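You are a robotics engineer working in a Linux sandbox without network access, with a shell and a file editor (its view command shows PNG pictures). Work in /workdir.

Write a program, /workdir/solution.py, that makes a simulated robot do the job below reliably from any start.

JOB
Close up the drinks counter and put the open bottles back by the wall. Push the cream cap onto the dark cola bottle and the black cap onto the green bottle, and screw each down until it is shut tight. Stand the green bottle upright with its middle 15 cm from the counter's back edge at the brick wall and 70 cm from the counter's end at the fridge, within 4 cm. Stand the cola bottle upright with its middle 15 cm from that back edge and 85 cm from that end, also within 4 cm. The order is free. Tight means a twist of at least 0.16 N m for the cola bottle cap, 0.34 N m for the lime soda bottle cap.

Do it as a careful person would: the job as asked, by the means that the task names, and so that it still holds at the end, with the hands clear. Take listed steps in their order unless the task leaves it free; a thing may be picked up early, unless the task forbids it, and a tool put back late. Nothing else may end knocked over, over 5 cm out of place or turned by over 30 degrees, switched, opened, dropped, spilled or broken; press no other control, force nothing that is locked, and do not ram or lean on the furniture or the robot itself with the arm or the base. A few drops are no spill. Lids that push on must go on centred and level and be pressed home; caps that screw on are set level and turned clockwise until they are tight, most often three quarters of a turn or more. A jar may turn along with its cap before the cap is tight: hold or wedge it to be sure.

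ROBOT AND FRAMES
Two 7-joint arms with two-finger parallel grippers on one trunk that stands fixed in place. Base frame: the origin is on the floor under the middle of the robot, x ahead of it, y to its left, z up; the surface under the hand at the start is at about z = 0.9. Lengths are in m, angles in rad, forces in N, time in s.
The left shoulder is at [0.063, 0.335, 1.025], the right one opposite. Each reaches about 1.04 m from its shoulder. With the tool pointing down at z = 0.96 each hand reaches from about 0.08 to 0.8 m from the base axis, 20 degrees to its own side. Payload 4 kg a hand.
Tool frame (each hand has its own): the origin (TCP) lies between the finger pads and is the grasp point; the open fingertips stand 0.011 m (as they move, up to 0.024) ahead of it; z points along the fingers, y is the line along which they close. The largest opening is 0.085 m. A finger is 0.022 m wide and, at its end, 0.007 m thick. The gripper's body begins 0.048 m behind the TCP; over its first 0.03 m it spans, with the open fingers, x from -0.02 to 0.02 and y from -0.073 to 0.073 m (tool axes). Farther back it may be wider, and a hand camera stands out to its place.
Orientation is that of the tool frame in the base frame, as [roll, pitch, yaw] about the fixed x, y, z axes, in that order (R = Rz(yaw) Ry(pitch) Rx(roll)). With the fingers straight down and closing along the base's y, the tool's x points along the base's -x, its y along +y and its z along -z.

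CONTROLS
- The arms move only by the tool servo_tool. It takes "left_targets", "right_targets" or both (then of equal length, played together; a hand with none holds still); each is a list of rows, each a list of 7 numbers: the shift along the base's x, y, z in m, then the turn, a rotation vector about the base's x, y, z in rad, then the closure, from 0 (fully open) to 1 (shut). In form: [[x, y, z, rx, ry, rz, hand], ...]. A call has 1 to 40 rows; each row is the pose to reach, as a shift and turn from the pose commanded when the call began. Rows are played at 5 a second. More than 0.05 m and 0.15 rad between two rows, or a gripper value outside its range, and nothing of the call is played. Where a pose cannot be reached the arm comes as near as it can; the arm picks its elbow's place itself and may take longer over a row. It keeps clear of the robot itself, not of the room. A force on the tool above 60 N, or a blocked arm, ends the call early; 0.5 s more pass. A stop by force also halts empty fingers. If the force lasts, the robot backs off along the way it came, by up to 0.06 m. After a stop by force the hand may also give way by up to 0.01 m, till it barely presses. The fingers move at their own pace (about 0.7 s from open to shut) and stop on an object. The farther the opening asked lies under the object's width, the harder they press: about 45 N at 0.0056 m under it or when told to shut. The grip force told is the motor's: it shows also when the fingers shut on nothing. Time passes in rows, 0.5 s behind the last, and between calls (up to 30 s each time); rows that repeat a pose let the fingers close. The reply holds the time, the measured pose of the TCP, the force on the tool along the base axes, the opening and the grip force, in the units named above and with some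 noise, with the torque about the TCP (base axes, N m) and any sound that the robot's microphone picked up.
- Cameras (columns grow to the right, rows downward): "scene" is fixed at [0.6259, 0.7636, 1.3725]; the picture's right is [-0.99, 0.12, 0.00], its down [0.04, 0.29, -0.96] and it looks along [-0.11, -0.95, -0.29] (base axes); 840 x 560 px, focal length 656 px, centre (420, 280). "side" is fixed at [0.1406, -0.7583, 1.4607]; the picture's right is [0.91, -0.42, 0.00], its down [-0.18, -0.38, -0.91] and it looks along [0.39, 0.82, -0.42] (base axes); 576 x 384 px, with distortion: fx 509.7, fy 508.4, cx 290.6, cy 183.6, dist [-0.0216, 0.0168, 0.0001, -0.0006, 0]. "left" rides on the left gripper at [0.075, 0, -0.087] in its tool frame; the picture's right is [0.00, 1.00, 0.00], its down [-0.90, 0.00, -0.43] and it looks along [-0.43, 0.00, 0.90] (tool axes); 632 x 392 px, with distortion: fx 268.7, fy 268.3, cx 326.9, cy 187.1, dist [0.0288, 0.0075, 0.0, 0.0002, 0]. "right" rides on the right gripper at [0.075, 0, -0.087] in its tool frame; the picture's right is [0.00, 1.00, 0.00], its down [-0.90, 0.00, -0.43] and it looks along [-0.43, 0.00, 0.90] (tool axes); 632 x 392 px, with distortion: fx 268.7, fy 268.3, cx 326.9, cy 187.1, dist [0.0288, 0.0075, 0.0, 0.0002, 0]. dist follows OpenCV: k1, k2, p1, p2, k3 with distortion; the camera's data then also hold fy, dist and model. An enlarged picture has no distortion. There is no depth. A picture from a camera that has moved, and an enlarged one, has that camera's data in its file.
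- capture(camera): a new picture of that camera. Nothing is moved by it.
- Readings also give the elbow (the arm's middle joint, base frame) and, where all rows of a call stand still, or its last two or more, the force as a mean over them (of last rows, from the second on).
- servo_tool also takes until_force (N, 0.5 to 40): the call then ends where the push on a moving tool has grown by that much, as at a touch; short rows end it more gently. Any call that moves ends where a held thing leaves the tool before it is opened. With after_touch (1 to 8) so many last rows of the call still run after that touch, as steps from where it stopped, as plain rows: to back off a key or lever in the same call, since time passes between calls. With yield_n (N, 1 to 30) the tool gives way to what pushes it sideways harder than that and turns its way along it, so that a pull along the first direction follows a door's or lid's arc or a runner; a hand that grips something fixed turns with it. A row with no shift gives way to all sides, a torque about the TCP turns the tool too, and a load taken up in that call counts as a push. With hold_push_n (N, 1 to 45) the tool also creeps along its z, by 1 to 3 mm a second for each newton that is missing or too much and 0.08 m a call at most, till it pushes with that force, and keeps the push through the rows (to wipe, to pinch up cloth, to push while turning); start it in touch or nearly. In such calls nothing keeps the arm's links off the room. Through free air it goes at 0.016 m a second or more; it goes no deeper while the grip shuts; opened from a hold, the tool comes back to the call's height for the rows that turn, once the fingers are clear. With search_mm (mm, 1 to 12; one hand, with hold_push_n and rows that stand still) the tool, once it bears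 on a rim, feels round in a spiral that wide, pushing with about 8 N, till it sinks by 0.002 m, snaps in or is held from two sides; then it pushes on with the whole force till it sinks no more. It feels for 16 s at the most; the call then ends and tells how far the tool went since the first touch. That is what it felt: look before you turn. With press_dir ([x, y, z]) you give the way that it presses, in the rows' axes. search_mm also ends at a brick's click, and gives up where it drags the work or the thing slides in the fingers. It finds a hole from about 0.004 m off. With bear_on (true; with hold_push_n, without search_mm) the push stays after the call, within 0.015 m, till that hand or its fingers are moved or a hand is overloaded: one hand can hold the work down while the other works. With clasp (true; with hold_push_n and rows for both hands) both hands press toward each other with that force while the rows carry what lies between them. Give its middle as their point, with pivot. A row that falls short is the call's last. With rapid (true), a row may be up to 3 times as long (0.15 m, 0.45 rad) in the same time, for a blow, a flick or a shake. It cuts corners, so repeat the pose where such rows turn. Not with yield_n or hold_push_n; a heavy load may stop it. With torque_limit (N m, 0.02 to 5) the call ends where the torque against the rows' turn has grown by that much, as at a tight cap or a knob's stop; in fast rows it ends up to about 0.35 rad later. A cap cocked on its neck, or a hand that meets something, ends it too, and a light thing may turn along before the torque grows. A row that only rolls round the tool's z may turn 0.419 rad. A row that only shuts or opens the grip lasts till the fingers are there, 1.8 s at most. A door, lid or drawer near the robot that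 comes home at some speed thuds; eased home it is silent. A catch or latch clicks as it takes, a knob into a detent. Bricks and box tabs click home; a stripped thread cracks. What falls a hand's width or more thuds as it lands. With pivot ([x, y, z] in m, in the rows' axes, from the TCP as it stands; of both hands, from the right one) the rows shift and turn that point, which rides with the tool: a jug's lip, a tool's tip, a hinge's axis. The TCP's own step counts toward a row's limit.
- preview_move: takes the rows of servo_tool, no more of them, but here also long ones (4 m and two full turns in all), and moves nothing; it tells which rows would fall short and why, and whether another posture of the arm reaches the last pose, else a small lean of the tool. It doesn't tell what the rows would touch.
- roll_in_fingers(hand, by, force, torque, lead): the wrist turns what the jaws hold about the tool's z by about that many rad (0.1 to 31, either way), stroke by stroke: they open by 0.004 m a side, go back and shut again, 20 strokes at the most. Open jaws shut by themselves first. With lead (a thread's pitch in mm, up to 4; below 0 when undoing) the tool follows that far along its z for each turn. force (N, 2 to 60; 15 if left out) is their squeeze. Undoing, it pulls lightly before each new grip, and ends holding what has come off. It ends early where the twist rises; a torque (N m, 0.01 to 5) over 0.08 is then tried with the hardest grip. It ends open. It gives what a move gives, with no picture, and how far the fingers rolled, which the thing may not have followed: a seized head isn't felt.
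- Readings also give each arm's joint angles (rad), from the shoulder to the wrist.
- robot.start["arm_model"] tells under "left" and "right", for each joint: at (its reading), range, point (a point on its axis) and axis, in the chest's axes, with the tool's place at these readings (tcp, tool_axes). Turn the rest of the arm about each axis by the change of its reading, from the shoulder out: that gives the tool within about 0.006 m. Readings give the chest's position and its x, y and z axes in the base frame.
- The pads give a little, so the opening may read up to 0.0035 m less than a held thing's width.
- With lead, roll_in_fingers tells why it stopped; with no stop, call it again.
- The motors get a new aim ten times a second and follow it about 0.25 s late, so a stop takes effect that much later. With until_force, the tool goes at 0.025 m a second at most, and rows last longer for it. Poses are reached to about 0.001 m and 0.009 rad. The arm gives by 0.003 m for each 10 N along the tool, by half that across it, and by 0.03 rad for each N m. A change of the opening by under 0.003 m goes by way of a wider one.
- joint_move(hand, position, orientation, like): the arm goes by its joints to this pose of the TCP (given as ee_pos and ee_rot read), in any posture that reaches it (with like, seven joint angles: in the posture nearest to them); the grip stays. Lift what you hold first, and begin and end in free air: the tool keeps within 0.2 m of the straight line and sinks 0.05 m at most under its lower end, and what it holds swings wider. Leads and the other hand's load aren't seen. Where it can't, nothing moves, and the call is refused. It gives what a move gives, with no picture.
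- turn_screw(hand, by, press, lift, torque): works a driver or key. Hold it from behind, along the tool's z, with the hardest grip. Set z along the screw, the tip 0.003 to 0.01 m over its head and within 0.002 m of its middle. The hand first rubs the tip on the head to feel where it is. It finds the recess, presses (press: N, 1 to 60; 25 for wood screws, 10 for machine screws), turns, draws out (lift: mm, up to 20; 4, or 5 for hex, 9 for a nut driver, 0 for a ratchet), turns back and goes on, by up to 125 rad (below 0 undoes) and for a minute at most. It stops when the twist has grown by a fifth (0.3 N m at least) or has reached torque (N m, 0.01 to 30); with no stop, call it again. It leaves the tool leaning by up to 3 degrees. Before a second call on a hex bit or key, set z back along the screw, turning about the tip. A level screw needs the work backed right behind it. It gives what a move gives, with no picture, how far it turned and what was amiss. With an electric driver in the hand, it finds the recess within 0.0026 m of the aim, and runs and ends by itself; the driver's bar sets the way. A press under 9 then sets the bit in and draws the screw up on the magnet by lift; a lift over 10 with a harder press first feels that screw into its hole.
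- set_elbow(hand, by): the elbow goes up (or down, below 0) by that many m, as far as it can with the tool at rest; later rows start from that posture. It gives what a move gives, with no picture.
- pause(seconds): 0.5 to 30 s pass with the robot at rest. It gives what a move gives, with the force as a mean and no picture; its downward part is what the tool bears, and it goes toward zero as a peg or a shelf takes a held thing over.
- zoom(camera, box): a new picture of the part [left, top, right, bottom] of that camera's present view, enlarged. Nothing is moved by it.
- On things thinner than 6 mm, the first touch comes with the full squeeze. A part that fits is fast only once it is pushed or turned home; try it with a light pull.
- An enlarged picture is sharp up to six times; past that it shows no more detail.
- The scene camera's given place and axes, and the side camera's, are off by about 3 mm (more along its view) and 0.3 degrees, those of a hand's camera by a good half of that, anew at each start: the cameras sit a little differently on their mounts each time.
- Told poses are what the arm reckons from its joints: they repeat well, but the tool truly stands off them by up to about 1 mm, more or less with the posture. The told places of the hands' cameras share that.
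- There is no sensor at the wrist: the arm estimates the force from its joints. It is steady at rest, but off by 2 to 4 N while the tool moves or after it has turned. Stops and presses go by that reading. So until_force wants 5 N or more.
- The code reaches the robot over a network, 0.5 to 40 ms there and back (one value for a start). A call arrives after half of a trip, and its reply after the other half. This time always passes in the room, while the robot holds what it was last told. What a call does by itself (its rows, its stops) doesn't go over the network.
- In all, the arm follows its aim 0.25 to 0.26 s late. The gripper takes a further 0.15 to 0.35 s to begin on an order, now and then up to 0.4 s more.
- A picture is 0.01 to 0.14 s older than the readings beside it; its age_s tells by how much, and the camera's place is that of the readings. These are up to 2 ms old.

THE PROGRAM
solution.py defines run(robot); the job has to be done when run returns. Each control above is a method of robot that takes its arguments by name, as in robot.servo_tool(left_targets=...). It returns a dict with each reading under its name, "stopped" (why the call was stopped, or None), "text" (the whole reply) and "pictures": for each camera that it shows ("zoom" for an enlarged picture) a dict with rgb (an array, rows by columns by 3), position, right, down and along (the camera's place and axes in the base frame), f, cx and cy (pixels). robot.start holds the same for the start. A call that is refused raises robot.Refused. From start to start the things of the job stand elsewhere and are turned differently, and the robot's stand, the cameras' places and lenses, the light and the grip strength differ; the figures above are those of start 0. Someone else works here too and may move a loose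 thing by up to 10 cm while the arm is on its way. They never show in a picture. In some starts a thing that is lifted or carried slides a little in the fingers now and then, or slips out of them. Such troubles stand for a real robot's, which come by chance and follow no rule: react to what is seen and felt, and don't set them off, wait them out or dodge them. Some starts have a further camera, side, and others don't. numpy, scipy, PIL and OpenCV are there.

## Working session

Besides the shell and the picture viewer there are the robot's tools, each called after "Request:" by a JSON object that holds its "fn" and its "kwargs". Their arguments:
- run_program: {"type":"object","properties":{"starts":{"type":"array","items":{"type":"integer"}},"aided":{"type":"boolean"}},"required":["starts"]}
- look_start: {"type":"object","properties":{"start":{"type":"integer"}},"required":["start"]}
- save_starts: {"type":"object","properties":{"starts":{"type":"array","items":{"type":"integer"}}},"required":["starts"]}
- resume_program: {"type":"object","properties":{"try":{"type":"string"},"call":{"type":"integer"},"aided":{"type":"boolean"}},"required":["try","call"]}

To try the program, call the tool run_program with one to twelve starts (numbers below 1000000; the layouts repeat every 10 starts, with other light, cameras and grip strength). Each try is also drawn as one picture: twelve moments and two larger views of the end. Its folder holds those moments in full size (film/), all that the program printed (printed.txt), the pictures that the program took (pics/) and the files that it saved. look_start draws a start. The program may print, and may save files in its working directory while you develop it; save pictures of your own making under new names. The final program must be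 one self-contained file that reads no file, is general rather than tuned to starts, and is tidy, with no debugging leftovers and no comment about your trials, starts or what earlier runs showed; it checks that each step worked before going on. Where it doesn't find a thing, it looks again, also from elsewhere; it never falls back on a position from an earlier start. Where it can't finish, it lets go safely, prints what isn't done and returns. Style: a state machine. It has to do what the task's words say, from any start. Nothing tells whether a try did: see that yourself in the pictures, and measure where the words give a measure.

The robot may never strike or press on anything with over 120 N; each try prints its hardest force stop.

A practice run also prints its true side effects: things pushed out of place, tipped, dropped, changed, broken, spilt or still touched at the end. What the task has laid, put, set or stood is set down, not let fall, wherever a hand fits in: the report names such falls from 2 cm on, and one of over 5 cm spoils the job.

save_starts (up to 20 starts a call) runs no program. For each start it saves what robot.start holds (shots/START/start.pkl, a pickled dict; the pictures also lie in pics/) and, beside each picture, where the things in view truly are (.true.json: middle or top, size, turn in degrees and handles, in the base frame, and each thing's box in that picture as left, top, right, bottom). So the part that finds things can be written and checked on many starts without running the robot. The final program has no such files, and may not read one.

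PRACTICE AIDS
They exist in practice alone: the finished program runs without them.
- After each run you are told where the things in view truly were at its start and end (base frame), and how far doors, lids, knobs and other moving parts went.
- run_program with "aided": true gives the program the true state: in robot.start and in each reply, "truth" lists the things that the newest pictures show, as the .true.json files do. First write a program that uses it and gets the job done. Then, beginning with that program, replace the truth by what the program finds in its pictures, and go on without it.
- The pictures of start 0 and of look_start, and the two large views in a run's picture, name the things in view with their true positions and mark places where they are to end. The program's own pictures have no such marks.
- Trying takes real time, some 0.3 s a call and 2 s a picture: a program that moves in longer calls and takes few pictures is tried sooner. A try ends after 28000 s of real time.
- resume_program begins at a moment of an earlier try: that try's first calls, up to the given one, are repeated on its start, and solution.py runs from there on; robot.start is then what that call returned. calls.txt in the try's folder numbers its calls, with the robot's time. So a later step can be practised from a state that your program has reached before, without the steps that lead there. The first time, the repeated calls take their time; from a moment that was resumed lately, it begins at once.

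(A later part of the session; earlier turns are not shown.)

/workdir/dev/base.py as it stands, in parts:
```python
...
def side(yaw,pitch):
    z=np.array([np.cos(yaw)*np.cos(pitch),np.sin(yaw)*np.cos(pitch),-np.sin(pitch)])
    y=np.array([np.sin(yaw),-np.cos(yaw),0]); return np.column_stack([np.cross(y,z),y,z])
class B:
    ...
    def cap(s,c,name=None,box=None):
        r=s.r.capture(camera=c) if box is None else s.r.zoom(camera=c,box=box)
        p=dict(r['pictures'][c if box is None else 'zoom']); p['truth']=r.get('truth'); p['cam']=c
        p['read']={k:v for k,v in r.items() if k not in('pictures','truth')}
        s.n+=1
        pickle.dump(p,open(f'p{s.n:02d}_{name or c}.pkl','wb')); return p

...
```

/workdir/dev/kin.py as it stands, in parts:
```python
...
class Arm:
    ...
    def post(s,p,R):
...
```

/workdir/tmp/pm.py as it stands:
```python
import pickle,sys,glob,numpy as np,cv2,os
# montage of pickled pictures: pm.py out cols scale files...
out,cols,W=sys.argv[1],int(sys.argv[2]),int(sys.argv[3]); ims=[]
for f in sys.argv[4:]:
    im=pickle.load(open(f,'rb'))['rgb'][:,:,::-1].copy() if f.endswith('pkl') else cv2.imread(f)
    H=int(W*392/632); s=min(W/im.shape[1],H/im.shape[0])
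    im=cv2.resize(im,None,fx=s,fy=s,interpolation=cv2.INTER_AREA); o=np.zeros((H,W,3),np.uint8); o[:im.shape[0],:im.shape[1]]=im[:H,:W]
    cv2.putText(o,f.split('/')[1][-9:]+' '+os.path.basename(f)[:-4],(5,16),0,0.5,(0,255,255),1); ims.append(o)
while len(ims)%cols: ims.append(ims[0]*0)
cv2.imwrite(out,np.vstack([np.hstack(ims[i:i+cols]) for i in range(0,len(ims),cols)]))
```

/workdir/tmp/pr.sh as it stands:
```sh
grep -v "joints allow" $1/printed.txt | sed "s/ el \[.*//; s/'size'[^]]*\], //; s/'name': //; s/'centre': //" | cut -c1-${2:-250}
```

Request:
{"fn": "resume_program", "kwargs": {"try": "008_start0", "call": 59, "aided": true}}

```text
start 0: the program ran to its end; ended at 128 s after 30 calls; force stops 0; side effects: lime soda bottle is still touched; lime soda bottle/cap is still touched; picture: runs/009_start0/film.png
truly, at the start (base frame, m): cola bottle middle [0.54, 0.111, 0.987], turned 59.0 degrees; lime soda bottle middle [0.599, -0.095, 0.998], turned 37.0 degrees; counter top [0.61, 0.137, 0.9], turned -90.0 degrees; cola bottle cap middle [0.41, 0.09, 0.907], turned -90.0 degrees; lime soda bottle cap middle [0.41, -0.27, 0.907], turned -90.0 degrees; stirrer tub lid middle [0.579, -0.311, 0.904], turned -90.0 degrees
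truly, at the end (base frame, m): cola bottle middle [0.54, 0.111, 0.987], turned 59.0 degrees; lime soda bottle middle [0.599, -0.096, 0.998], turned 36.0 degrees; counter top [0.61, 0.137, 0.9], turned -90.0 degrees; lime soda bottle cap middle [0.599, -0.096, 1.092], turned -18.0 degrees; stirrer tub lid middle [0.579, -0.311, 0.904], turned -90.0 degrees; cola bottle cap middle [0.41, 0.09, 0.907], turned -90.0 degrees; coffee stirrer middle [0.741, -0.362, 0.959], turned 52.0 degrees; coffee stirrer middle [0.74, -0.365, 0.959], turned 58.0 degrees; coffee stirrer middle [0.728, -0.372, 0.958], turned 84.0 degrees; coffee stirrer middle [0.746, -0.367, 0.957], turned 58.0 degrees; coffee stirrer middle [0.742, -0.37, 0.956], turned 45.0 degrees; coffee stirrer middle [0.736, -0.373, 0.956], turned 93.0 degrees; coffee stirrer middle [0.718, -0.383, 0.958], turned 105.0 degrees; coffee stirrer middle [0.757, -0.365, 0.958], turned 28.0 degrees; coffee stirrer middle [0.725, -0.382, 0.956], turned 110.0 degrees; coffee stirrer middle [0.731, -0.382, 0.955], turned 113.0 degrees
cap', 'centre': [0.599, -0.095, 1.092], 'size': [0.032, 0.032, 0.015], 'yaw': -14.0, 'tilt': 0, 'foot_top_z': [1.084, 1.1]}
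      T {'name': 'cola bottle cap', 'centre': [0.41, 0.09, 0.907], 'size': [0.032, 0.032, 0.015], 'yaw': -90.0, 'tilt': 0, 'foot_top_z': [0.9, 0.915]}
-- turn t 125.1 stopped None
     left [0.5983, -0.0947, 0.9811] [-3.14, -1.445, -0.625] F [-1.6, 3.2, 2.9] M [0.06, 0.79, -0.64] gap 0.0512 43.6 q [0.686, 0.784, -0.021, 2.093, -0.086, -1.182, 0.037] el [0.2929, 0.1461, 1.3231]
     right [0.5989, -0.0951, 1.1094] [-3.133, -0.003, -2.616] F [-3.0, -0.8, 7.0] M [0.23, -0.21, 0.85] gap 0.0311 44.4 q [0.609, 0.777, 0.719, 0.569, -0.497, 1.894, -2.84] el [0.308, -0.1648, 1.3221]
     | right joints allow a turn about the tool's z of: [0.175, -6.109]
      T {'name': 'cola bottle', 'centre': [0.54, 0.111, 0.987], 'size': [0.058, 0.058, 0.175], 'yaw': 59.0, 'tilt': 0, 'foot_top_z': [0.9, 1.075]}
      T {'name': 'lime soda bottle', 'centre': [0.599, -0.096, 0.998], 'size': [0.053, 0.053, 0.196], 'yaw': 36.0, 'tilt': 0, 'foot_top_z': [0.9, 1.096]}
      T {'name': 'lime soda bottle cap', 'centre': [0.599, -0.095, 1.092], 'size': [0.032, 0.032, 0.015], 'yaw': -17.0, 'tilt': 0, 'foot_top_z': [1.084, 1.1]}
      T {'name': 'cola bottle cap', 'centre': [0.41, 0.09, 0.907], 'size': [0.032, 0.032, 0.015], 'yaw': -90.0, 'tilt': 0, 'foot_top_z': [0.9, 0.915]}
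-- turn t 127.6 stopped None
     left [0.5981, -0.0949, 0.9811] [-3.124, -1.445, -0.642] F [-1.6, 2.8, 3.2] M [0.04, 0.78, -0.74] gap 0.0512 44.3 q [0.684, 0.784, -0.019, 2.093, -0.08, -1.182, 0.037] el [0.2929, 0.1461, 1.3231]
     right [0.5991, -0.0952, 1.1092] [-3.129, -0.003, -2.67] F [-1.0, -0.4, 7.1] M [-0.1, -0.17, 1.12] gap 0.0311 44.9 q [0.611, 0.778, 0.726, 0.565, -0.503, 1.895, -2.892] el [0.308, -0.164, 1.3211]
     | right joints allow a turn about the tool's z of: [0.175, -6.283]
      T {'name': 'cola bottle', 'centre': [0.54, 0.111, 0.987], 'size': [0.058, 0.058, 0.175], 'yaw': 59.0, 'tilt': 0, 'foot_top_z': [0.9, 1.075]}
      T {'name': 'lime soda bottle', 'centre': [0.599, -0.096, 0.998], 'size': [0.053, 0.053, 0.196], 'yaw': 36.0, 'tilt': 0, 'foot_top_z': [0.9, 1.096]}
      T {'name': 'lime soda bottle cap', 'centre': [0.599, -0.096, 1.092], 'size': [0.032, 0.032, 0.015], 'yaw': -18.0, 'tilt': 0, 'foot_top_z': [1.084, 1.1]}
      T {'name': 'cola bottle cap', 'centre': [0.41, 0.09, 0.907], 'size': [0.032, 0.032, 0.015], 'yaw': -90.0, 'tilt': 0, 'foot_top_z': [0.9, 0.915]}
```

```bash
cd /workdir; D=$(ls -d runs/* | tail -1); sh tmp/pr.sh $D | grep -v "'cola" | sed 's/ q \[.*//; s/.tilt.*//; s/T {.lime soda//; s/  */ /g' | tr -d '\n' | sed 's/-- turn/\n/g'
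```

```text
 t 54.4 stopped None left [0.5983, -0.0949, 0.9811] [-3.108, -1.445, -0.63] F [-3.9, 0.8, 2.7] M [0.08, 0.65, 0.1] gap 0.0512 44.2 right [0.5987, -0.0959, 1.1105] [-3.131, -0.007, -0.962] F [-2.4, 0.6, 7.5] M [-0.28, -0.32, -0.2] gap 0.0311 45.2 bottle', [0.599, -0.096, 0.998], 'yaw': 37.0,  bottle cap', [0.599, -0.096, 1.093], 'yaw': 78.0, 
 t 56.9 stopped None left [0.5983, -0.0948, 0.9811] [-3.114, -1.445, -0.625] F [-3.2, -0.1, 2.7] M [0.09, 0.66, 0.18] gap 0.0512 44.6 right [0.599, -0.0959, 1.1105] [-3.133, -0.003, -1.022] F [-3.0, 0.3, 7.9] M [-0.11, -0.31, -0.11] gap 0.0311 44.6 bottle', [0.599, -0.096, 0.998], 'yaw': 37.0,  bottle cap', [0.599, -0.096, 1.093], 'yaw': 74.0, 
 t 59.4 stopped None left [0.5983, -0.0948, 0.9811] [-3.114, -1.445, -0.623] F [-4.1, 0.6, 3.0] M [0.12, 0.65, 0.25] gap 0.0512 44.9 right [0.5989, -0.0958, 1.1105] [-3.133, -0.005, -1.077] F [-2.6, -0.8, 7.4] M [-0.07, -0.4, -0.1] gap 0.0311 44.7 bottle', [0.599, -0.096, 0.998], 'yaw': 37.0,  bottle cap', [0.599, -0.096, 1.093], 'yaw': 71.0, 
 t 62.0 stopped None left [0.5983, -0.0948, 0.9811] [-3.112, -1.445, -0.627] F [-2.8, 0.6, 2.9] M [0.12, 0.64, 0.14] gap 0.0512 44.0 right [0.5988, -0.0959, 1.1104] [-3.13, -0.003, -1.138] F [-2.2, -0.7, 7.1] M [-0.33, -0.17, -0.13] gap 0.0311 44.8 bottle', [0.599, -0.096, 0.998], 'yaw': 37.0,  bottle cap', [0.599, -0.096, 1.093], 'yaw': 67.0, 
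 t 64.5 stopped None left [0.5983, -0.0948, 0.9811] [-3.115, -1.446, -0.621] F [-2.3, 0.0, 3.5] M [0.18, 0.68, 0.22] gap 0.0512 44.1 right [0.5988, -0.0957, 1.1104] [-3.129, -0.005, -1.201] F [-2.3, -0.3, 8.1] M [-0.39, -0.41, -0.05] gap 0.0311 45.1 bottle', [0.599, -0.096, 0.998], 'yaw': 37.0,  bottle cap', [0.599, -0.096, 1.093], 'yaw': 64.0, 
 t 67.0 stopped None left [0.5983, -0.0948, 0.9811] [-3.115, -1.446, -0.621] F [-2.6, -0.1, 3.1] M [0.08, 0.65, 0.29] gap 0.0512 44.1 right [0.5988, -0.0957, 1.1103] [-3.129, -0.007, -1.262] F [-2.8, 0.6, 8.1] M [-0.39, -0.21, -0.11] gap 0.0311 45.2 bottle', [0.599, -0.096, 0.998], 'yaw': 37.0,  bottle cap', [0.599, -0.096, 1.093], 'yaw': 60.0, 
 t 69.5 stopped None left [0.5984, -0.0948, 0.9811] [-3.117, -1.445, -0.62] F [-3.0, -0.4, 3.0] M [0.04, 0.72, 0.37] gap 0.0512 45.2 right [0.5989, -0.0957, 1.1103] [-3.133, -0.005, -1.32] F [-2.4, 0.3, 8.2] M [-0.48, -0.41, -0.19] gap 0.0311 44.8 bottle', [0.599, -0.096, 0.998], 'yaw': 37.0,  bottle cap', [0.599, -0.096, 1.093], 'yaw': 57.0, 
 t 72.0 stopped None left [0.5984, -0.0947, 0.9811] [-3.121, -1.447, -0.618] F [-3.3, 0.0, 3.1] M [0.03, 0.67, 0.37] gap 0.0512 44.7 right [0.5988, -0.0956, 1.1103] [-3.131, -0.005, -1.38] F [-2.4, -1.3, 7.0] M [0.03, -0.27, 0.04] gap 0.0311 44.8 bottle', [0.599, -0.096, 0.998], 'yaw': 37.0,  bottle cap', [0.599, -0.096, 1.093], 'yaw': 53.0, 
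 t 74.6 stopped None left [0.5984, -0.0947, 0.9811] [-3.123, -1.447, -0.616] F [-2.2, -0.1, 3.7] M [0.13, 0.71, 0.25] gap 0.0512 44.4 right [0.5988, -0.0956, 1.1102] [-3.131, -0.005, -1.442] F [-3.5, -0.6, 7.6] M [-0.17, -0.5, -0.12] gap 0.0311 44.8 bottle', [0.599, -0.096, 0.998], 'yaw': 37.0,  bottle cap', [0.599, -0.096, 1.093], 'yaw': 50.0, 
 t 77.1 stopped None left [0.5984, -0.0948, 0.9811] [-3.121, -1.445, -0.618] F [-3.3, 0.8, 3.1] M [0.08, 0.6, 0.26] gap 0.0512 44.0 right [0.5989, -0.0957, 1.1102] [-3.131, -0.003, -1.503] F [-2.0, -1.3, 8.2] M [-0.06, -0.13, -0.12] gap 0.0311 45.4 bottle', [0.599, -0.096, 0.998], 'yaw': 37.0,  bottle cap', [0.599, -0.096, 1.093], 'yaw': 47.0, 
 t 79.6 stopped None left [0.5984, -0.0948, 0.9811] [-3.119, -1.445, -0.618] F [-3.6, 1.0, 2.8] M [0.08, 0.59, 0.32] gap 0.0512 44.6 right [0.5989, -0.0957, 1.1101] [-3.131, -0.002, -1.56] F [-3.1, -0.4, 9.5] M [-0.06, -0.48, 0.05] gap 0.0311 44.4 bottle', [0.599, -0.096, 0.998], 'yaw': 37.0,  bottle cap', [0.599, -0.096, 1.093], 'yaw': 43.0, 
 t 82.2 stopped None left [0.5984, -0.0948, 0.9811] [-3.119, -1.445, -0.618] F [-3.1, 1.3, 2.8] M [0.0, 0.62, 0.2] gap 0.0512 44.0 right [0.5988, -0.0957, 1.1101] [-3.131, -0.002, -1.625] F [-1.4, 0.2, 8.5] M [-0.36, -0.21, -0.1] gap 0.0311 45.0 bottle', [0.599, -0.096, 0.998], 'yaw': 37.0,  bottle cap', [0.599, -0.096, 1.093], 'yaw': 39.0, 
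 t 84.7 stopped None left [0.5984, -0.0948, 0.9811] [-3.119, -1.445, -0.618] F [-3.0, 0.6, 2.3] M [0.02, 0.6, 0.32] gap 0.0512 44.5 right [0.5988, -0.0957, 1.1101] [-3.127, 0.0, -1.68] F [-1.6, 0.5, 7.3] M [-0.25, -0.01, -0.08] gap 0.0311 44.8 bottle', [0.599, -0.096, 0.998], 'yaw': 37.0,  bottle cap', [0.599, -0.096, 1.093], 'yaw': 36.0, 
 t 87.2 stopped None left [0.5984, -0.0948, 0.9811] [-3.123, -1.445, -0.614] F [-2.8, 0.6, 2.2] M [0.12, 0.63, 0.27] gap 0.0512 44.2 right [0.5989, -0.0954, 1.1099] [-3.133, -0.002, -1.743] F [-1.8, -0.4, 9.1] M [-0.16, -0.3, -0.09] gap 0.0311 44.4 bottle', [0.599, -0.096, 0.998], 'yaw': 37.0,  bottle cap', [0.599, -0.096, 1.092], 'yaw': 33.0, 
 t 89.7 stopped None left [0.5985, -0.0947, 0.9811] [-3.131, -1.445, -0.607] F [-3.4, 1.0, 2.1] M [0.05, 0.68, 0.34] gap 0.0512 44.0 right [0.599, -0.0952, 1.1099] [-3.131, -0.003, -1.803] F [-1.3, 0.3, 8.4] M [-0.11, -0.28, 0.03] gap 0.0311 44.8 bottle', [0.599, -0.096, 0.998], 'yaw': 37.0,  bottle cap', [0.599, -0.095, 1.092], 'yaw': 29.0, 
 t 92.3 stopped None left [0.5984, -0.0948, 0.9811] [-3.124, -1.445, -0.613] F [-3.2, 0.3, 2.9] M [0.1, 0.63, 0.36] gap 0.0512 44.7 right [0.5988, -0.0953, 1.1098] [-3.129, -0.003, -1.862] F [-2.1, 0.2, 9.3] M [0.03, -0.21, -0.01] gap 0.0311 44.1 bottle', [0.599, -0.096, 0.998], 'yaw': 37.0,  bottle cap', [0.599, -0.096, 1.092], 'yaw': 26.0, 
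 t 94.8 stopped None left [0.5985, -0.0948, 0.9811] [-3.128, -1.445, -0.609] F [-2.9, 0.7, 2.3] M [0.06, 0.74, 0.24] gap 0.0512 44.2 right [0.599, -0.0953, 1.1098] [-3.133, -0.003, -1.922] F [-2.9, -0.1, 8.4] M [0.03, -0.11, 0.03] gap 0.0311 44.7 bottle', [0.599, -0.096, 0.998], 'yaw': 37.0,  bottle cap', [0.599, -0.096, 1.092], 'yaw': 22.0, 
 t 97.3 stopped None left [0.5985, -0.0947, 0.9811] [-3.133, -1.447, -0.605] F [-2.9, 1.2, 2.2] M [0.02, 0.68, 0.27] gap 0.0512 44.2 right [0.5989, -0.0951, 1.1098] [-3.129, -0.003, -1.983] F [-1.4, 0.4, 8.5] M [-0.02, 0.0, 0.07] gap 0.0311 44.3 bottle', [0.599, -0.096, 0.998], 'yaw': 37.0,  bottle cap', [0.599, -0.095, 1.092], 'yaw': 19.0, 
 t 99.8 stopped None left [0.5985, -0.0947, 0.9811] [-3.138, -1.445, -0.601] F [-2.3, 1.2, 2.5] M [0.0, 0.74, 0.19] gap 0.0512 43.7 right [0.599, -0.095, 1.1097] [-3.131, -0.005, -2.038] F [-2.4, 0.3, 8.6] M [-0.17, 0.0, -0.16] gap 0.0311 44.9 bottle', [0.599, -0.096, 0.998], 'yaw': 37.0,  bottle cap', [0.599, -0.095, 1.092], 'yaw': 16.0, 
 t 102.4 stopped None left [0.5984, -0.0947, 0.9811] [-3.131, -1.447, -0.607] F [-2.1, 1.1, 3.0] M [0.13, 0.76, 0.17] gap 0.0512 44.4 right [0.5988, -0.0951, 1.1097] [-3.128, -0.002, -2.102] F [-2.6, 0.0, 9.4] M [-0.04, -0.09, -0.02] gap 0.0311 44.4 bottle', [0.599, -0.096, 0.998], 'yaw': 37.0,  bottle cap', [0.599, -0.095, 1.092], 'yaw': 12.0, 
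 t 104.9 stopped None left [0.5985, -0.0947, 0.9811] [-3.135, -1.445, -0.606] F [-1.1, 0.3, 3.9] M [0.27, 0.84, 0.11] gap 0.0512 43.9 right [0.5989, -0.0951, 1.1097] [-3.13, -0.003, -2.155] F [-1.6, 0.7, 8.7] M [-0.09, -0.01, 0.09] gap 0.0311 44.8 bottle', [0.599, -0.096, 0.998], 'yaw': 37.0,  bottle cap', [0.599, -0.095, 1.092], 'yaw': 9.0, 
 t 107.4 stopped None left [0.5985, -0.0948, 0.9811] [-3.133, -1.445, -0.609] F [-0.8, 0.8, 4.3] M [0.22, 0.97, -0.02] gap 0.0512 44.4 right [0.599, -0.0952, 1.1096] [-3.131, -0.002, -2.213] F [-3.8, 0.4, 7.3] M [-0.24, -0.25, 0.31] gap 0.0311 45.0 bottle', [0.599, -0.096, 0.998], 'yaw': 37.0,  bottle cap', [0.599, -0.095, 1.092], 'yaw': 6.0, 
 t 109.9 stopped None left [0.5985, -0.0947, 0.9811] [-3.136, -1.445, -0.609] F [-0.8, 1.3, 4.1] M [0.14, 1.0, -0.14] gap 0.0512 43.7 right [0.599, -0.0951, 1.1096] [-3.133, 0.0, -2.272] F [-3.5, -1.6, 8.7] M [-0.02, -0.29, 0.29] gap 0.0311 44.9 bottle', [0.599, -0.096, 0.998], 'yaw': 37.0,  bottle cap', [0.599, -0.095, 1.092], 'yaw': 2.0, 
 t 112.5 stopped None left [0.5985, -0.0946, 0.9811] [3.137, -1.445, -0.602] F [-0.8, 1.4, 4.1] M [0.14, 1.01, -0.07] gap 0.0512 44.1 right [0.5991, -0.0949, 1.1096] [-3.129, -0.003, -2.33] F [-1.8, -1.2, 8.4] M [-0.01, -0.07, 0.38] gap 0.0311 45.1 bottle', [0.599, -0.095, 0.998], 'yaw': 37.0,  bottle cap', [0.599, -0.095, 1.092], 'yaw': -1.0, 
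 t 115.0 stopped None left [0.5985, -0.0947, 0.9811] [-3.141, -1.445, -0.609] F [0.0, 1.1, 3.2] M [0.03, 0.92, -0.16] gap 0.0512 44.0 right [0.5991, -0.0951, 1.1095] [-3.131, -0.002, -2.391] F [-3.3, -1.5, 7.8] M [0.33, -0.08, 0.55] gap 0.0311 45.2 bottle', [0.599, -0.096, 0.998], 'yaw': 37.0,  bottle cap', [0.599, -0.095, 1.092], 'yaw': -4.0, 
 t 117.5 stopped None left [0.5984, -0.0948, 0.9811] [-3.133, -1.445, -0.621] F [-0.6, 2.2, 3.7] M [0.07, 1.02, -0.36] gap 0.0512 44.5 right [0.5989, -0.0953, 1.1095] [-3.133, -0.002, -2.447] F [-2.1, -0.1, 7.0] M [0.2, -0.13, 0.56] gap 0.0311 44.9 bottle', [0.599, -0.096, 0.998], 'yaw': 37.0,  bottle cap', [0.599, -0.096, 1.092], 'yaw': -8.0, 
 t 120.0 stopped None left [0.5984, -0.0946, 0.9811] [3.131, -1.445, -0.604] F [-1.3, 2.3, 2.8] M [-0.11, 0.86, -0.37] gap 0.0512 43.4 right [0.599, -0.0948, 1.1095] [-3.131, -0.005, -2.503] F [-1.4, -1.0, 7.4] M [0.08, 0.0, 0.58] gap 0.0311 45.0 bottle', [0.599, -0.095, 0.998], 'yaw': 36.0,  bottle cap', [0.599, -0.095, 1.092], 'yaw': -11.0, 
 t 122.6 stopped None left [0.5984, -0.0948, 0.9811] [-3.138, -1.445, -0.618] F [-1.1, 2.7, 2.3] M [-0.07, 0.76, -0.46] gap 0.0512 44.2 right [0.599, -0.0952, 1.1094] [-3.131, -0.004, -2.56] F [-1.6, -0.1, 7.2] M [0.0, 0.12, 0.61] gap 0.0311 45.1 bottle', [0.599, -0.096, 0.998], 'yaw': 36.0,  bottle cap', [0.599, -0.095, 1.092], 'yaw': -14.0, 
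 t 125.1 stopped None left [0.5983, -0.0947, 0.9811] [-3.14, -1.445, -0.625] F [-1.6, 3.2, 2.9] M [0.06, 0.79, -0.64] gap 0.0512 43.6 right [0.5989, -0.0951, 1.1094] [-3.133, -0.003, -2.616] F [-3.0, -0.8, 7.0] M [0.23, -0.21, 0.85] gap 0.0311 44.4 bottle', [0.599, -0.096, 0.998], 'yaw': 36.0,  bottle cap', [0.599, -0.095, 1.092], 'yaw': -17.0, 
 t 127.6 stopped None left [0.5981, -0.0949, 0.9811] [-3.124, -1.445, -0.642] F [-1.6, 2.8, 3.2] M [0.04, 0.78, -0.74] gap 0.0512 44.3 right [0.5991, -0.0952, 1.1092] [-3.129, -0.003, -2.67] F [-1.0, -0.4, 7.1] M [-0.1, -0.17, 1.12] gap 0.0311 44.9 bottle', [0.599, -0.096, 0.998], 'yaw': 36.0,  bottle cap', [0.599, -0.096, 1.092], 'yaw': -18.0, 
```

```bash
cd /workdir; cat > dev/e7.py <<'E'
def run(robot):
    b=B(robot); H=np.pi/2
    b.show=lambda *a,**k:None
    AR={h:Arm(robot.start['arm_model'][h],np.array(robot.start['chest position'])) for h in('left','right')}
    def jm(h,u):
        q=AR[h].post(np.array(u[:3]),side(*u[3:])); b.jm(h,u[:3],side(*u[3:]),q)
    jm('left',[0.45,0.22,1.24,-0.0,H-0.1]); b.cap('left','near')
    jm('right',[0.45,-0.22,1.24,0.0,H-0.1]); b.cap('right','near')
    jm('left',[0.52,0.2,1.25,0,0.95]); b.cap('left','mid')
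    jm('right',[0.52,-0.2,1.25,0,0.95]); b.cap('right','mid')
    jm('left',[0.56,0.16,1.23,-0.2,0.25]); b.cap('left','wall')
    jm('right',[0.56,-0.16,1.23,-0.2,0.25]); b.cap('right','wall')
    jm('right',[0.46,-0.36,1.25,-0.9,0.55]); b.cap('right','end')
    pickle.dump(robot.start,open('start.pkl','wb'))
E
cat dev/base.py dev/kin.py dev/e7.py > solution.py
```

```text
(no output)
```

Request:
{"fn": "run_program", "kwargs": {"starts": [1,2,3,4,5,6], "aided": true}}

```text
start 1: the program ran to its end; ended at 36 s after 14 calls; force stops 0; side effects: none; picture: runs/010_start1/film.png
truly, at the start (base frame, m): cola bottle middle [0.525, 0.186, 0.987], turned -92.0 degrees; lime soda bottle middle [0.496, 0.085, 0.998], turned 103.0 degrees; counter top [0.61, 0.138, 0.9], turned -90.0 degrees; lime soda bottle cap middle [0.41, -0.099, 0.907], turned -90.0 degrees; cola bottle cap middle [0.41, 0.261, 0.907], turned -90.0 degrees; stirrer tub lid middle [0.579, -0.31, 0.904], turned -90.0 degrees
truly, at the end (base frame, m): cola bottle middle [0.525, 0.186, 0.987], turned -92.0 degrees; lime soda bottle middle [0.496, 0.085, 0.998], turned 103.0 degrees; counter top [0.61, 0.138, 0.9], turned -90.0 degrees; coffee jar lid middle [0.8, 0.335, 1.053], turned -90.0 degrees; mug middle [0.65, 0.35, 0.947], turned -110.0 degrees; cola bottle cap middle [0.41, 0.261, 0.907], turned -90.0 degrees; stirrer tub lid middle [0.579, -0.31, 0.904], turned -90.0 degrees; coffee stirrer middle [0.71, -0.405, 0.96], turned 160.0 degrees; straw dispenser lid middle [0.503, -0.538, 0.914], turned -117.0 degrees; coffee stirrer middle [0.714, -0.402, 0.959], turned 136.0 degrees; coffee stirrer middle [0.715, -0.392, 0.958], turned 126.0 degrees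; coffee stirrer middle [0.718, -0.383, 0.958], turned 105.0 degrees; coffee stirrer middle [0.72, -0.399, 0.957], turned 144.0 degrees; coffee jar middle [0.8, 0.335, 0.981], turned -90.0 degrees; coffee stirrer middle [0.722, -0.389, 0.957], turned 133.0 degrees; coffee stirrer middle [0.721, -0.415, 0.959], turned 174.0 degrees

start 2: the program ran to its end; ended at 36 s after 14 calls; force stops 0; side effects: none; picture: runs/010_start2/film.png
truly, at the start (base frame, m): cola bottle middle [0.285, -0.159, 0.987], turned 67.0 degrees; lime soda bottle middle [0.402, -0.277, 0.998], turned 120.0 degrees; counter top [0.61, 0.087, 0.9], turned -90.0 degrees; lime soda bottle cap middle [0.328, -0.26, 0.907], turned -90.0 degrees; cola bottle cap middle [0.328, 0.1, 0.907], turned -90.0 degrees; stirrer tub lid middle [0.579, -0.361, 0.904], turned -90.0 degrees; straw dispenser lid middle [0.503, -0.588, 0.914], turned -117.0 degrees
truly, at the end (base frame, m): cola bottle middle [0.285, -0.159, 0.987], turned 67.0 degrees; lime soda bottle middle [0.402, -0.277, 0.998], turned 120.0 degrees; counter top [0.61, 0.087, 0.9], turned -90.0 degrees; coffee jar lid middle [0.8, 0.285, 1.053], turned -90.0 degrees; mug middle [0.65, 0.3, 0.947], turned -110.0 degrees; stirrer tub lid middle [0.579, -0.361, 0.904], turned -90.0 degrees; coffee jar middle [0.8, 0.285, 0.981], turned -90.0 degrees; lime soda bottle cap middle [0.328, -0.26, 0.907], turned -90.0 degrees; paper cup middle [0.55, 0.43, 0.956], turned -90.0 degrees; coffee stirrer middle [0.71, -0.455, 0.96], turned 160.0 degrees; coffee stirrer middle [0.715, -0.442, 0.958], turned 126.0 degrees; coffee stirrer middle [0.718, -0.433, 0.958], turned 105.0 degrees; coffee stirrer middle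 [0.714, -0.453, 0.959], turned 136.0 degrees; cola bottle cap middle [0.328, 0.1, 0.907], turned -90.0 degrees; coffee stirrer middle [0.722, -0.439, 0.957], turned 133.0 degrees; coffee stirrer middle [0.728, -0.422, 0.958], turned 84.0 degrees

start 3: the program ran to its end; ended at 35 s after 14 calls; force stops 0; side effects: none; picture: runs/010_start3/film.png
truly, at the start (base frame, m): cola bottle middle [0.491, 0.109, 0.987], turned 138.0 degrees; lime soda bottle middle [0.673, 0.061, 0.998], turned 42.0 degrees; counter top [0.66, 0.137, 0.9], turned -90.0 degrees; lime soda bottle cap middle [0.46, -0.094, 0.907], turned -90.0 degrees; cola bottle cap middle [0.46, 0.266, 0.907], turned -90.0 degrees
truly, at the end (base frame, m): cola bottle middle [0.491, 0.109, 0.987], turned 138.0 degrees; lime soda bottle middle [0.673, 0.061, 0.998], turned 42.0 degrees; counter top [0.66, 0.137, 0.9], turned -90.0 degrees; cola bottle cap middle [0.46, 0.266, 0.907], turned -90.0 degrees; coffee jar lid middle [0.85, 0.335, 1.053], turned -90.0 degrees; mug middle [0.7, 0.35, 0.947], turned -110.0 degrees; stirrer tub lid middle [0.629, -0.311, 0.904], turned -90.0 degrees; straw dispenser lid middle [0.553, -0.538, 0.914], turned -117.0 degrees; coffee stirrer middle [0.76, -0.405, 0.96], turned 160.0 degrees; lime soda bottle cap middle [0.46, -0.094, 0.907], turned -90.0 degrees; coffee stirrer middle [0.764, -0.403, 0.959], turned 136.0 degrees; coffee stirrer middle [0.765, -0.392, 0.958], turned 126.0 degrees; paper cup middle [0.6, 0.48, 0.956], turned -90.0 degrees; coffee stirrer middle [0.768, -0.383, 0.958], turned 105.0 degrees; coffee jar middle [0.85, 0.335, 0.981], turned -90.0 degrees; coffee stirrer middle [0.77, -0.399, 0.957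], turned 144.0 degrees

start 4: the program ran to its end; ended at 35 s after 14 calls; force stops 0; side effects: none; picture: runs/010_start4/film.png
truly, at the start (base frame, m): cola bottle middle [0.366, 0.096, 0.987], turned -27.0 degrees; lime soda bottle middle [0.667, 0.078, 0.998], turned -17.0 degrees; counter top [0.61, 0.087, 0.9], turned -90.0 degrees; lime soda bottle cap middle [0.41, -0.16, 0.907], turned -90.0 degrees; cola bottle cap middle [0.41, 0.2, 0.907], turned -90.0 degrees; paper cup middle [0.55, 0.43, 0.956], turned -90.0 degrees; mug middle [0.65, 0.3, 0.947], turned -110.0 degrees
truly, at the end (base frame, m): cola bottle middle [0.366, 0.096, 0.987], turned -27.0 degrees; lime soda bottle middle [0.667, 0.078, 0.998], turned -17.0 degrees; counter top [0.61, 0.087, 0.9], turned -90.0 degrees; coffee jar lid middle [0.8, 0.285, 1.053], turned -90.0 degrees; mug middle [0.65, 0.3, 0.947], turned -110.0 degrees; cola bottle cap middle [0.41, 0.2, 0.907], turned -90.0 degrees; stirrer tub lid middle [0.579, -0.361, 0.904], turned -90.0 degrees; coffee jar middle [0.8, 0.285, 0.981], turned -90.0 degrees; paper cup middle [0.55, 0.43, 0.956], turned -90.0 degrees; coffee stirrer middle [0.71, -0.455, 0.96], turned 160.0 degrees; coffee stirrer middle [0.715, -0.442, 0.958], turned 126.0 degrees; coffee stirrer middle [0.718, -0.433, 0.958], turned 105.0 degrees; coffee stirrer middle [0.714, -0.453, 0.959], turned 136.0 degrees; lime soda bottle cap middle [0.41, -0.16, 0.907], turned -90.0 degrees; coffee stirrer middle [0.722, -0.439, 0.957], turned 133.0 degrees; coffee stirrer middle [0.728, -0.422, 0.958], turned 84.0 degrees

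start 5: the program ran to its end; ended at 36 s after 14 calls; force stops 0; side effects: none; picture: runs/010_start5/film.png
truly, at the start (base frame, m): cola bottle middle [0.545, -0.027, 0.987], turned -152.0 degrees; lime soda bottle middle [0.397, -0.304, 0.998], turned 64.0 degrees; counter top [0.61, 0.137, 0.9], turned -90.0 degrees; cola bottle cap middle [0.329, 0.15, 0.907], turned -90.0 degrees; lime soda bottle cap middle [0.329, -0.21, 0.907], turned -90.0 degrees; stirrer tub lid middle [0.579, -0.311, 0.904], turned -90.0 degrees; straw dispenser lid middle [0.503, -0.538, 0.914], turned -117.0 degrees
truly, at the end (base frame, m): cola bottle middle [0.545, -0.027, 0.987], turned -152.0 degrees; lime soda bottle middle [0.397, -0.304, 0.998], turned 64.0 degrees; counter top [0.61, 0.137, 0.9], turned -90.0 degrees; coffee jar lid middle [0.8, 0.335, 1.053], turned -90.0 degrees; mug middle [0.65, 0.35, 0.947], turned -110.0 degrees; stirrer tub lid middle [0.579, -0.311, 0.904], turned -90.0 degrees; coffee stirrer middle [0.71, -0.405, 0.96], turned 160.0 degrees; straw dispenser lid middle [0.503, -0.538, 0.914], turned -117.0 degrees; coffee stirrer middle [0.714, -0.403, 0.959], turned 136.0 degrees; coffee stirrer middle [0.715, -0.392, 0.958], turned 126.0 degrees; coffee stirrer middle [0.718, -0.383, 0.958], turned 105.0 degrees; coffee jar middle [0.8, 0.335, 0.981], turned -90.0 degrees; coffee stirrer middle [0.72, -0.399, 0.957], turned 144.0 degrees; lime soda bottle cap middle [0.329, -0.21, 0.907], turned -90.0 degrees; cola bottle cap middle [0.329, 0.15, 0.907], turned -90.0 degrees; coffee stirrer middle [0.722, -0.389, 0.957], turned 133.0 degrees

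start 6: the program ran to its end; ended at 35 s after 14 calls; force stops 0; side effects: none; picture: runs/010_start6/film.png
truly, at the start (base frame, m): cola bottle middle [0.641, 0.153, 0.987], turned -71.0 degrees; lime soda bottle middle [0.408, -0.005, 0.998], turned -56.0 degrees; counter top [0.61, 0.237, 0.9], turned -90.0 degrees; lime soda bottle cap middle [0.41, -0.164, 0.907], turned -90.0 degrees; cola bottle cap middle [0.41, 0.196, 0.907], turned -90.0 degrees; stirrer tub lid middle [0.579, -0.211, 0.904], turned -90.0 degrees; straw dispenser lid middle [0.503, -0.438, 0.914], turned -117.0 degrees
truly, at the end (base frame, m): cola bottle middle [0.641, 0.153, 0.987], turned -71.0 degrees; lime soda bottle middle [0.408, -0.005, 0.998], turned -56.0 degrees; counter top [0.61, 0.237, 0.9], turned -90.0 degrees; straw dispenser lid middle [0.503, -0.438, 0.914], turned -117.0 degrees; cola bottle cap middle [0.41, 0.196, 0.907], turned -90.0 degrees; straw middle [0.633, -0.541, 0.981], turned -116.0 degrees; straw middle [0.649, -0.541, 0.982], turned -116.0 degrees; straw middle [0.638, -0.549, 0.975], turned -116.0 degrees; straw middle [0.654, -0.554, 0.98], turned -116.0 degrees; coffee stirrer middle [0.71, -0.305, 0.96], turned 160.0 degrees; front dispenser knob middle [0.609, -0.527, 0.931], turned to 0.0 degrees (shut 0.0, open 165.0); coffee stirrer middle [0.714, -0.303, 0.959], turned 136.0 degrees; coffee stirrer middle [0.717, -0.303, 0.959], turned 142.0 degrees; coffee stirrer middle [0.715, -0.292, 0.958], turned 126.0 degrees; stirrer tub lid middle [0.579, -0.211, 0.904], turned -90.0 degrees; straw middle [0.671, -0.556, 0.981], turned -116.0 degrees
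truly, parts that move: front dispenser knob turns from 0 (shut) to 165 (open) degrees: 0 at the start, 0 to 0 on the way, 0 at the end
```

```bash
cd /workdir; ls runs
```

```text
002_start3
003_start6
004_start0
005_start0
006_start0
007_start0
008_start0
009_start0
010_start1
010_start2
010_start3
010_start4
010_start5
010_start6
```

```bash
cd /workdir; python3 tmp/pm.py tmp/a.png 4 480 runs/010_start6/p*.pkl runs/010_start3/p0[4-7]*.pkl runs/010_start2/p07*.pkl; cat runs/010_start*/printed.txt | head
```

```text
(no output)
```

View /workdir/tmp/a.png

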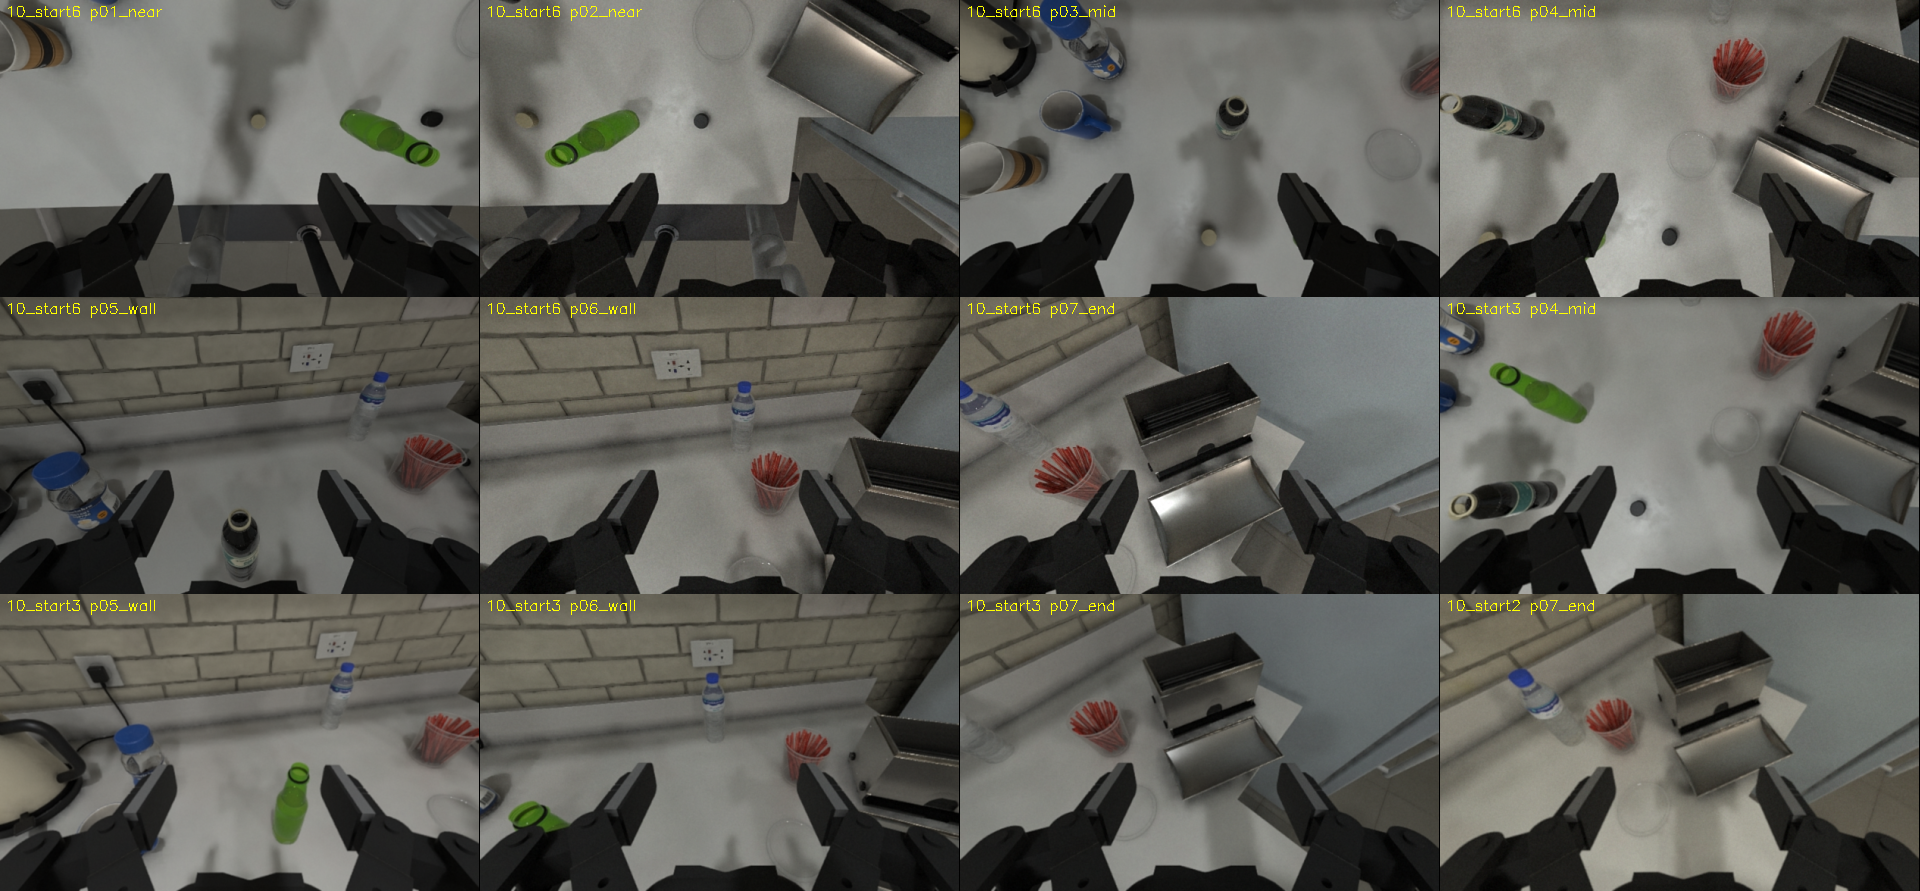

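```bash
cd /workdir; cat > tmp/t2.py <<'E'
import pickle,numpy as np,cv2,glob,json
def proj(p,X):
    d=X-p['position']; z=d@p['along']; x=d@p['right']/z; y=d@p['down']/z
    k1,k2,p1,p2,k3=p.get('dist',np.zeros(5)); r=x*x+y*y; s=1+k1*r+k2*r*r+k3*r**3
    return (p['cx']+p['f']*(x*s+2*p1*x*y+p2*(r+2*x*x))).astype('f4'),(p['cy']+p.get('fy',p['f'])*(y*s+p1*(r+2*y*y)+2*p2*x*y)).astype('f4')
def bill(f,xy):
    p=pickle.load(open(f,'rb')); v=np.array(xy)-p['position'][:2]; print(f,np.linalg.norm(v),p['position'][2]); v/=np.linalg.norm(v); u=np.array([v[1],-v[0],0])
    U,Z=np.meshgrid(np.arange(-0.035,0.035,0.00025),np.arange(0.21,-0.02,-0.00025))
    X=np.array([*xy,0.9])+U[...,None]*u+Z[...,None]*[0,0,1]
    im=cv2.remap(p['rgb'],*proj(p,X),cv2.INTER_CUBIC)[:,:,::-1]; im=np.clip(im*1.5,0,255).astype('u1')
    for z in range(0,210,10):
        r=int((210-z)*4); cv2.line(im,(0,r),(12,r),(0,0,255)); cv2.line(im,(135,r),(145,r),(0,0,255));cv2.putText(im,str(z),(0,r-2),0,0.35,(0,0,255))
        for k in range(-30,31,10): im[r-1:r+1,140+4*k-1:140+4*k+1]=(255,0,255)
    return im
if __name__=='__main__':
    a='runs/007_start0/';b='runs/005_start0/';g=(0.599,-0.095);c=(0.54,0.111)
    cv2.imwrite('tmp/a.png',np.hstack([bill(a+'p03_pre2.pkl',g),bill(a+'p14_z.pkl',g),bill(b+'p14_z.pkl',g),bill(b+'p09_pre2.pkl',c),bill(b+'p10_at.pkl',c),bill(b+'p08_pre1.pkl',c)]))
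    np.set_printoptions(precision=2,suppress=True,linewidth=200)
    out={}
    for s in range(20):
        d=pickle.load(open(f'shots/{s}/start.pkl','rb'))
        for cam in('left','right'):
            p=d['pictures'][cam]; im=cv2.GaussianBlur(p['rgb'].astype('f4'),(0,0),1); w=np.median(im[60:220,200:450].reshape(-1,3),0)
            out.setdefault('white',[]).append(w)
            for o in json.load(open(f'shots/{s}/pics/000_{cam}.true.json'))['things']:
                if 'bottle' in o['name']:
                    X=np.array(o['centre']); 
                    if 'cap' not in o['name']: X[2]=0.935
                    x,y=proj(p,X)
                    if 0<x<630 and 0<y<225: out.setdefault(o['name'],[]).append(im[int(y),int(x)]/w)
    for k,v in out.items():
        v=np.array(v); print(k,np.percentile(v,[0,50,100],axis=0).ravel(),'ratio R/G,B/G',np.percentile(v[:,[0,2]]/v[:,1:2],[0,50,100],axis=0).ravel())
E
python3 tmp/t2.py
```

```text
runs/007_start0/p03_pre2.pkl 0.13709121051329293 1.0644
runs/007_start0/p14_z.pkl 0.8590212861157749 1.3725
runs/005_start0/p14_z.pkl 0.8590212861157749 1.3725
runs/005_start0/p09_pre2.pkl 0.1363485240110798 1.0744
runs/005_start0/p10_at.pkl 0.06656876144258657 1.0738
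runs/005_start0/p08_pre1.pkl 0.15597361956433534 1.1448
white [110.6  110.86 106.62 145.09 144.93 136.96 188.84 186.74 180.89] ratio R/G,B/G [0.93 0.91 1.   0.95 1.03 1.  ]
cola bottle cap [0.18 0.18 0.18 0.91 0.86 0.72 1.25 1.2  1.07] ratio R/G,B/G [0.99 0.81 1.05 0.83 1.06 0.99]
lime soda bottle cap [0.07 0.08 0.07 0.12 0.12 0.11 0.29 0.29 0.3 ] ratio R/G,B/G [0.89 0.84 0.99 0.93 1.11 1.05]
cola bottle [0.08 0.07 0.06 0.53 0.61 0.56 0.97 0.94 0.82] ratio R/G,B/G [0.73 0.85 0.95 0.93 1.11 1.  ]
lime soda bottle [0.43 0.68 0.17 0.46 0.71 0.22 0.55 0.75 0.35] ratio R/G,B/G [0.62 0.24 0.65 0.3  0.74 0.48]
```

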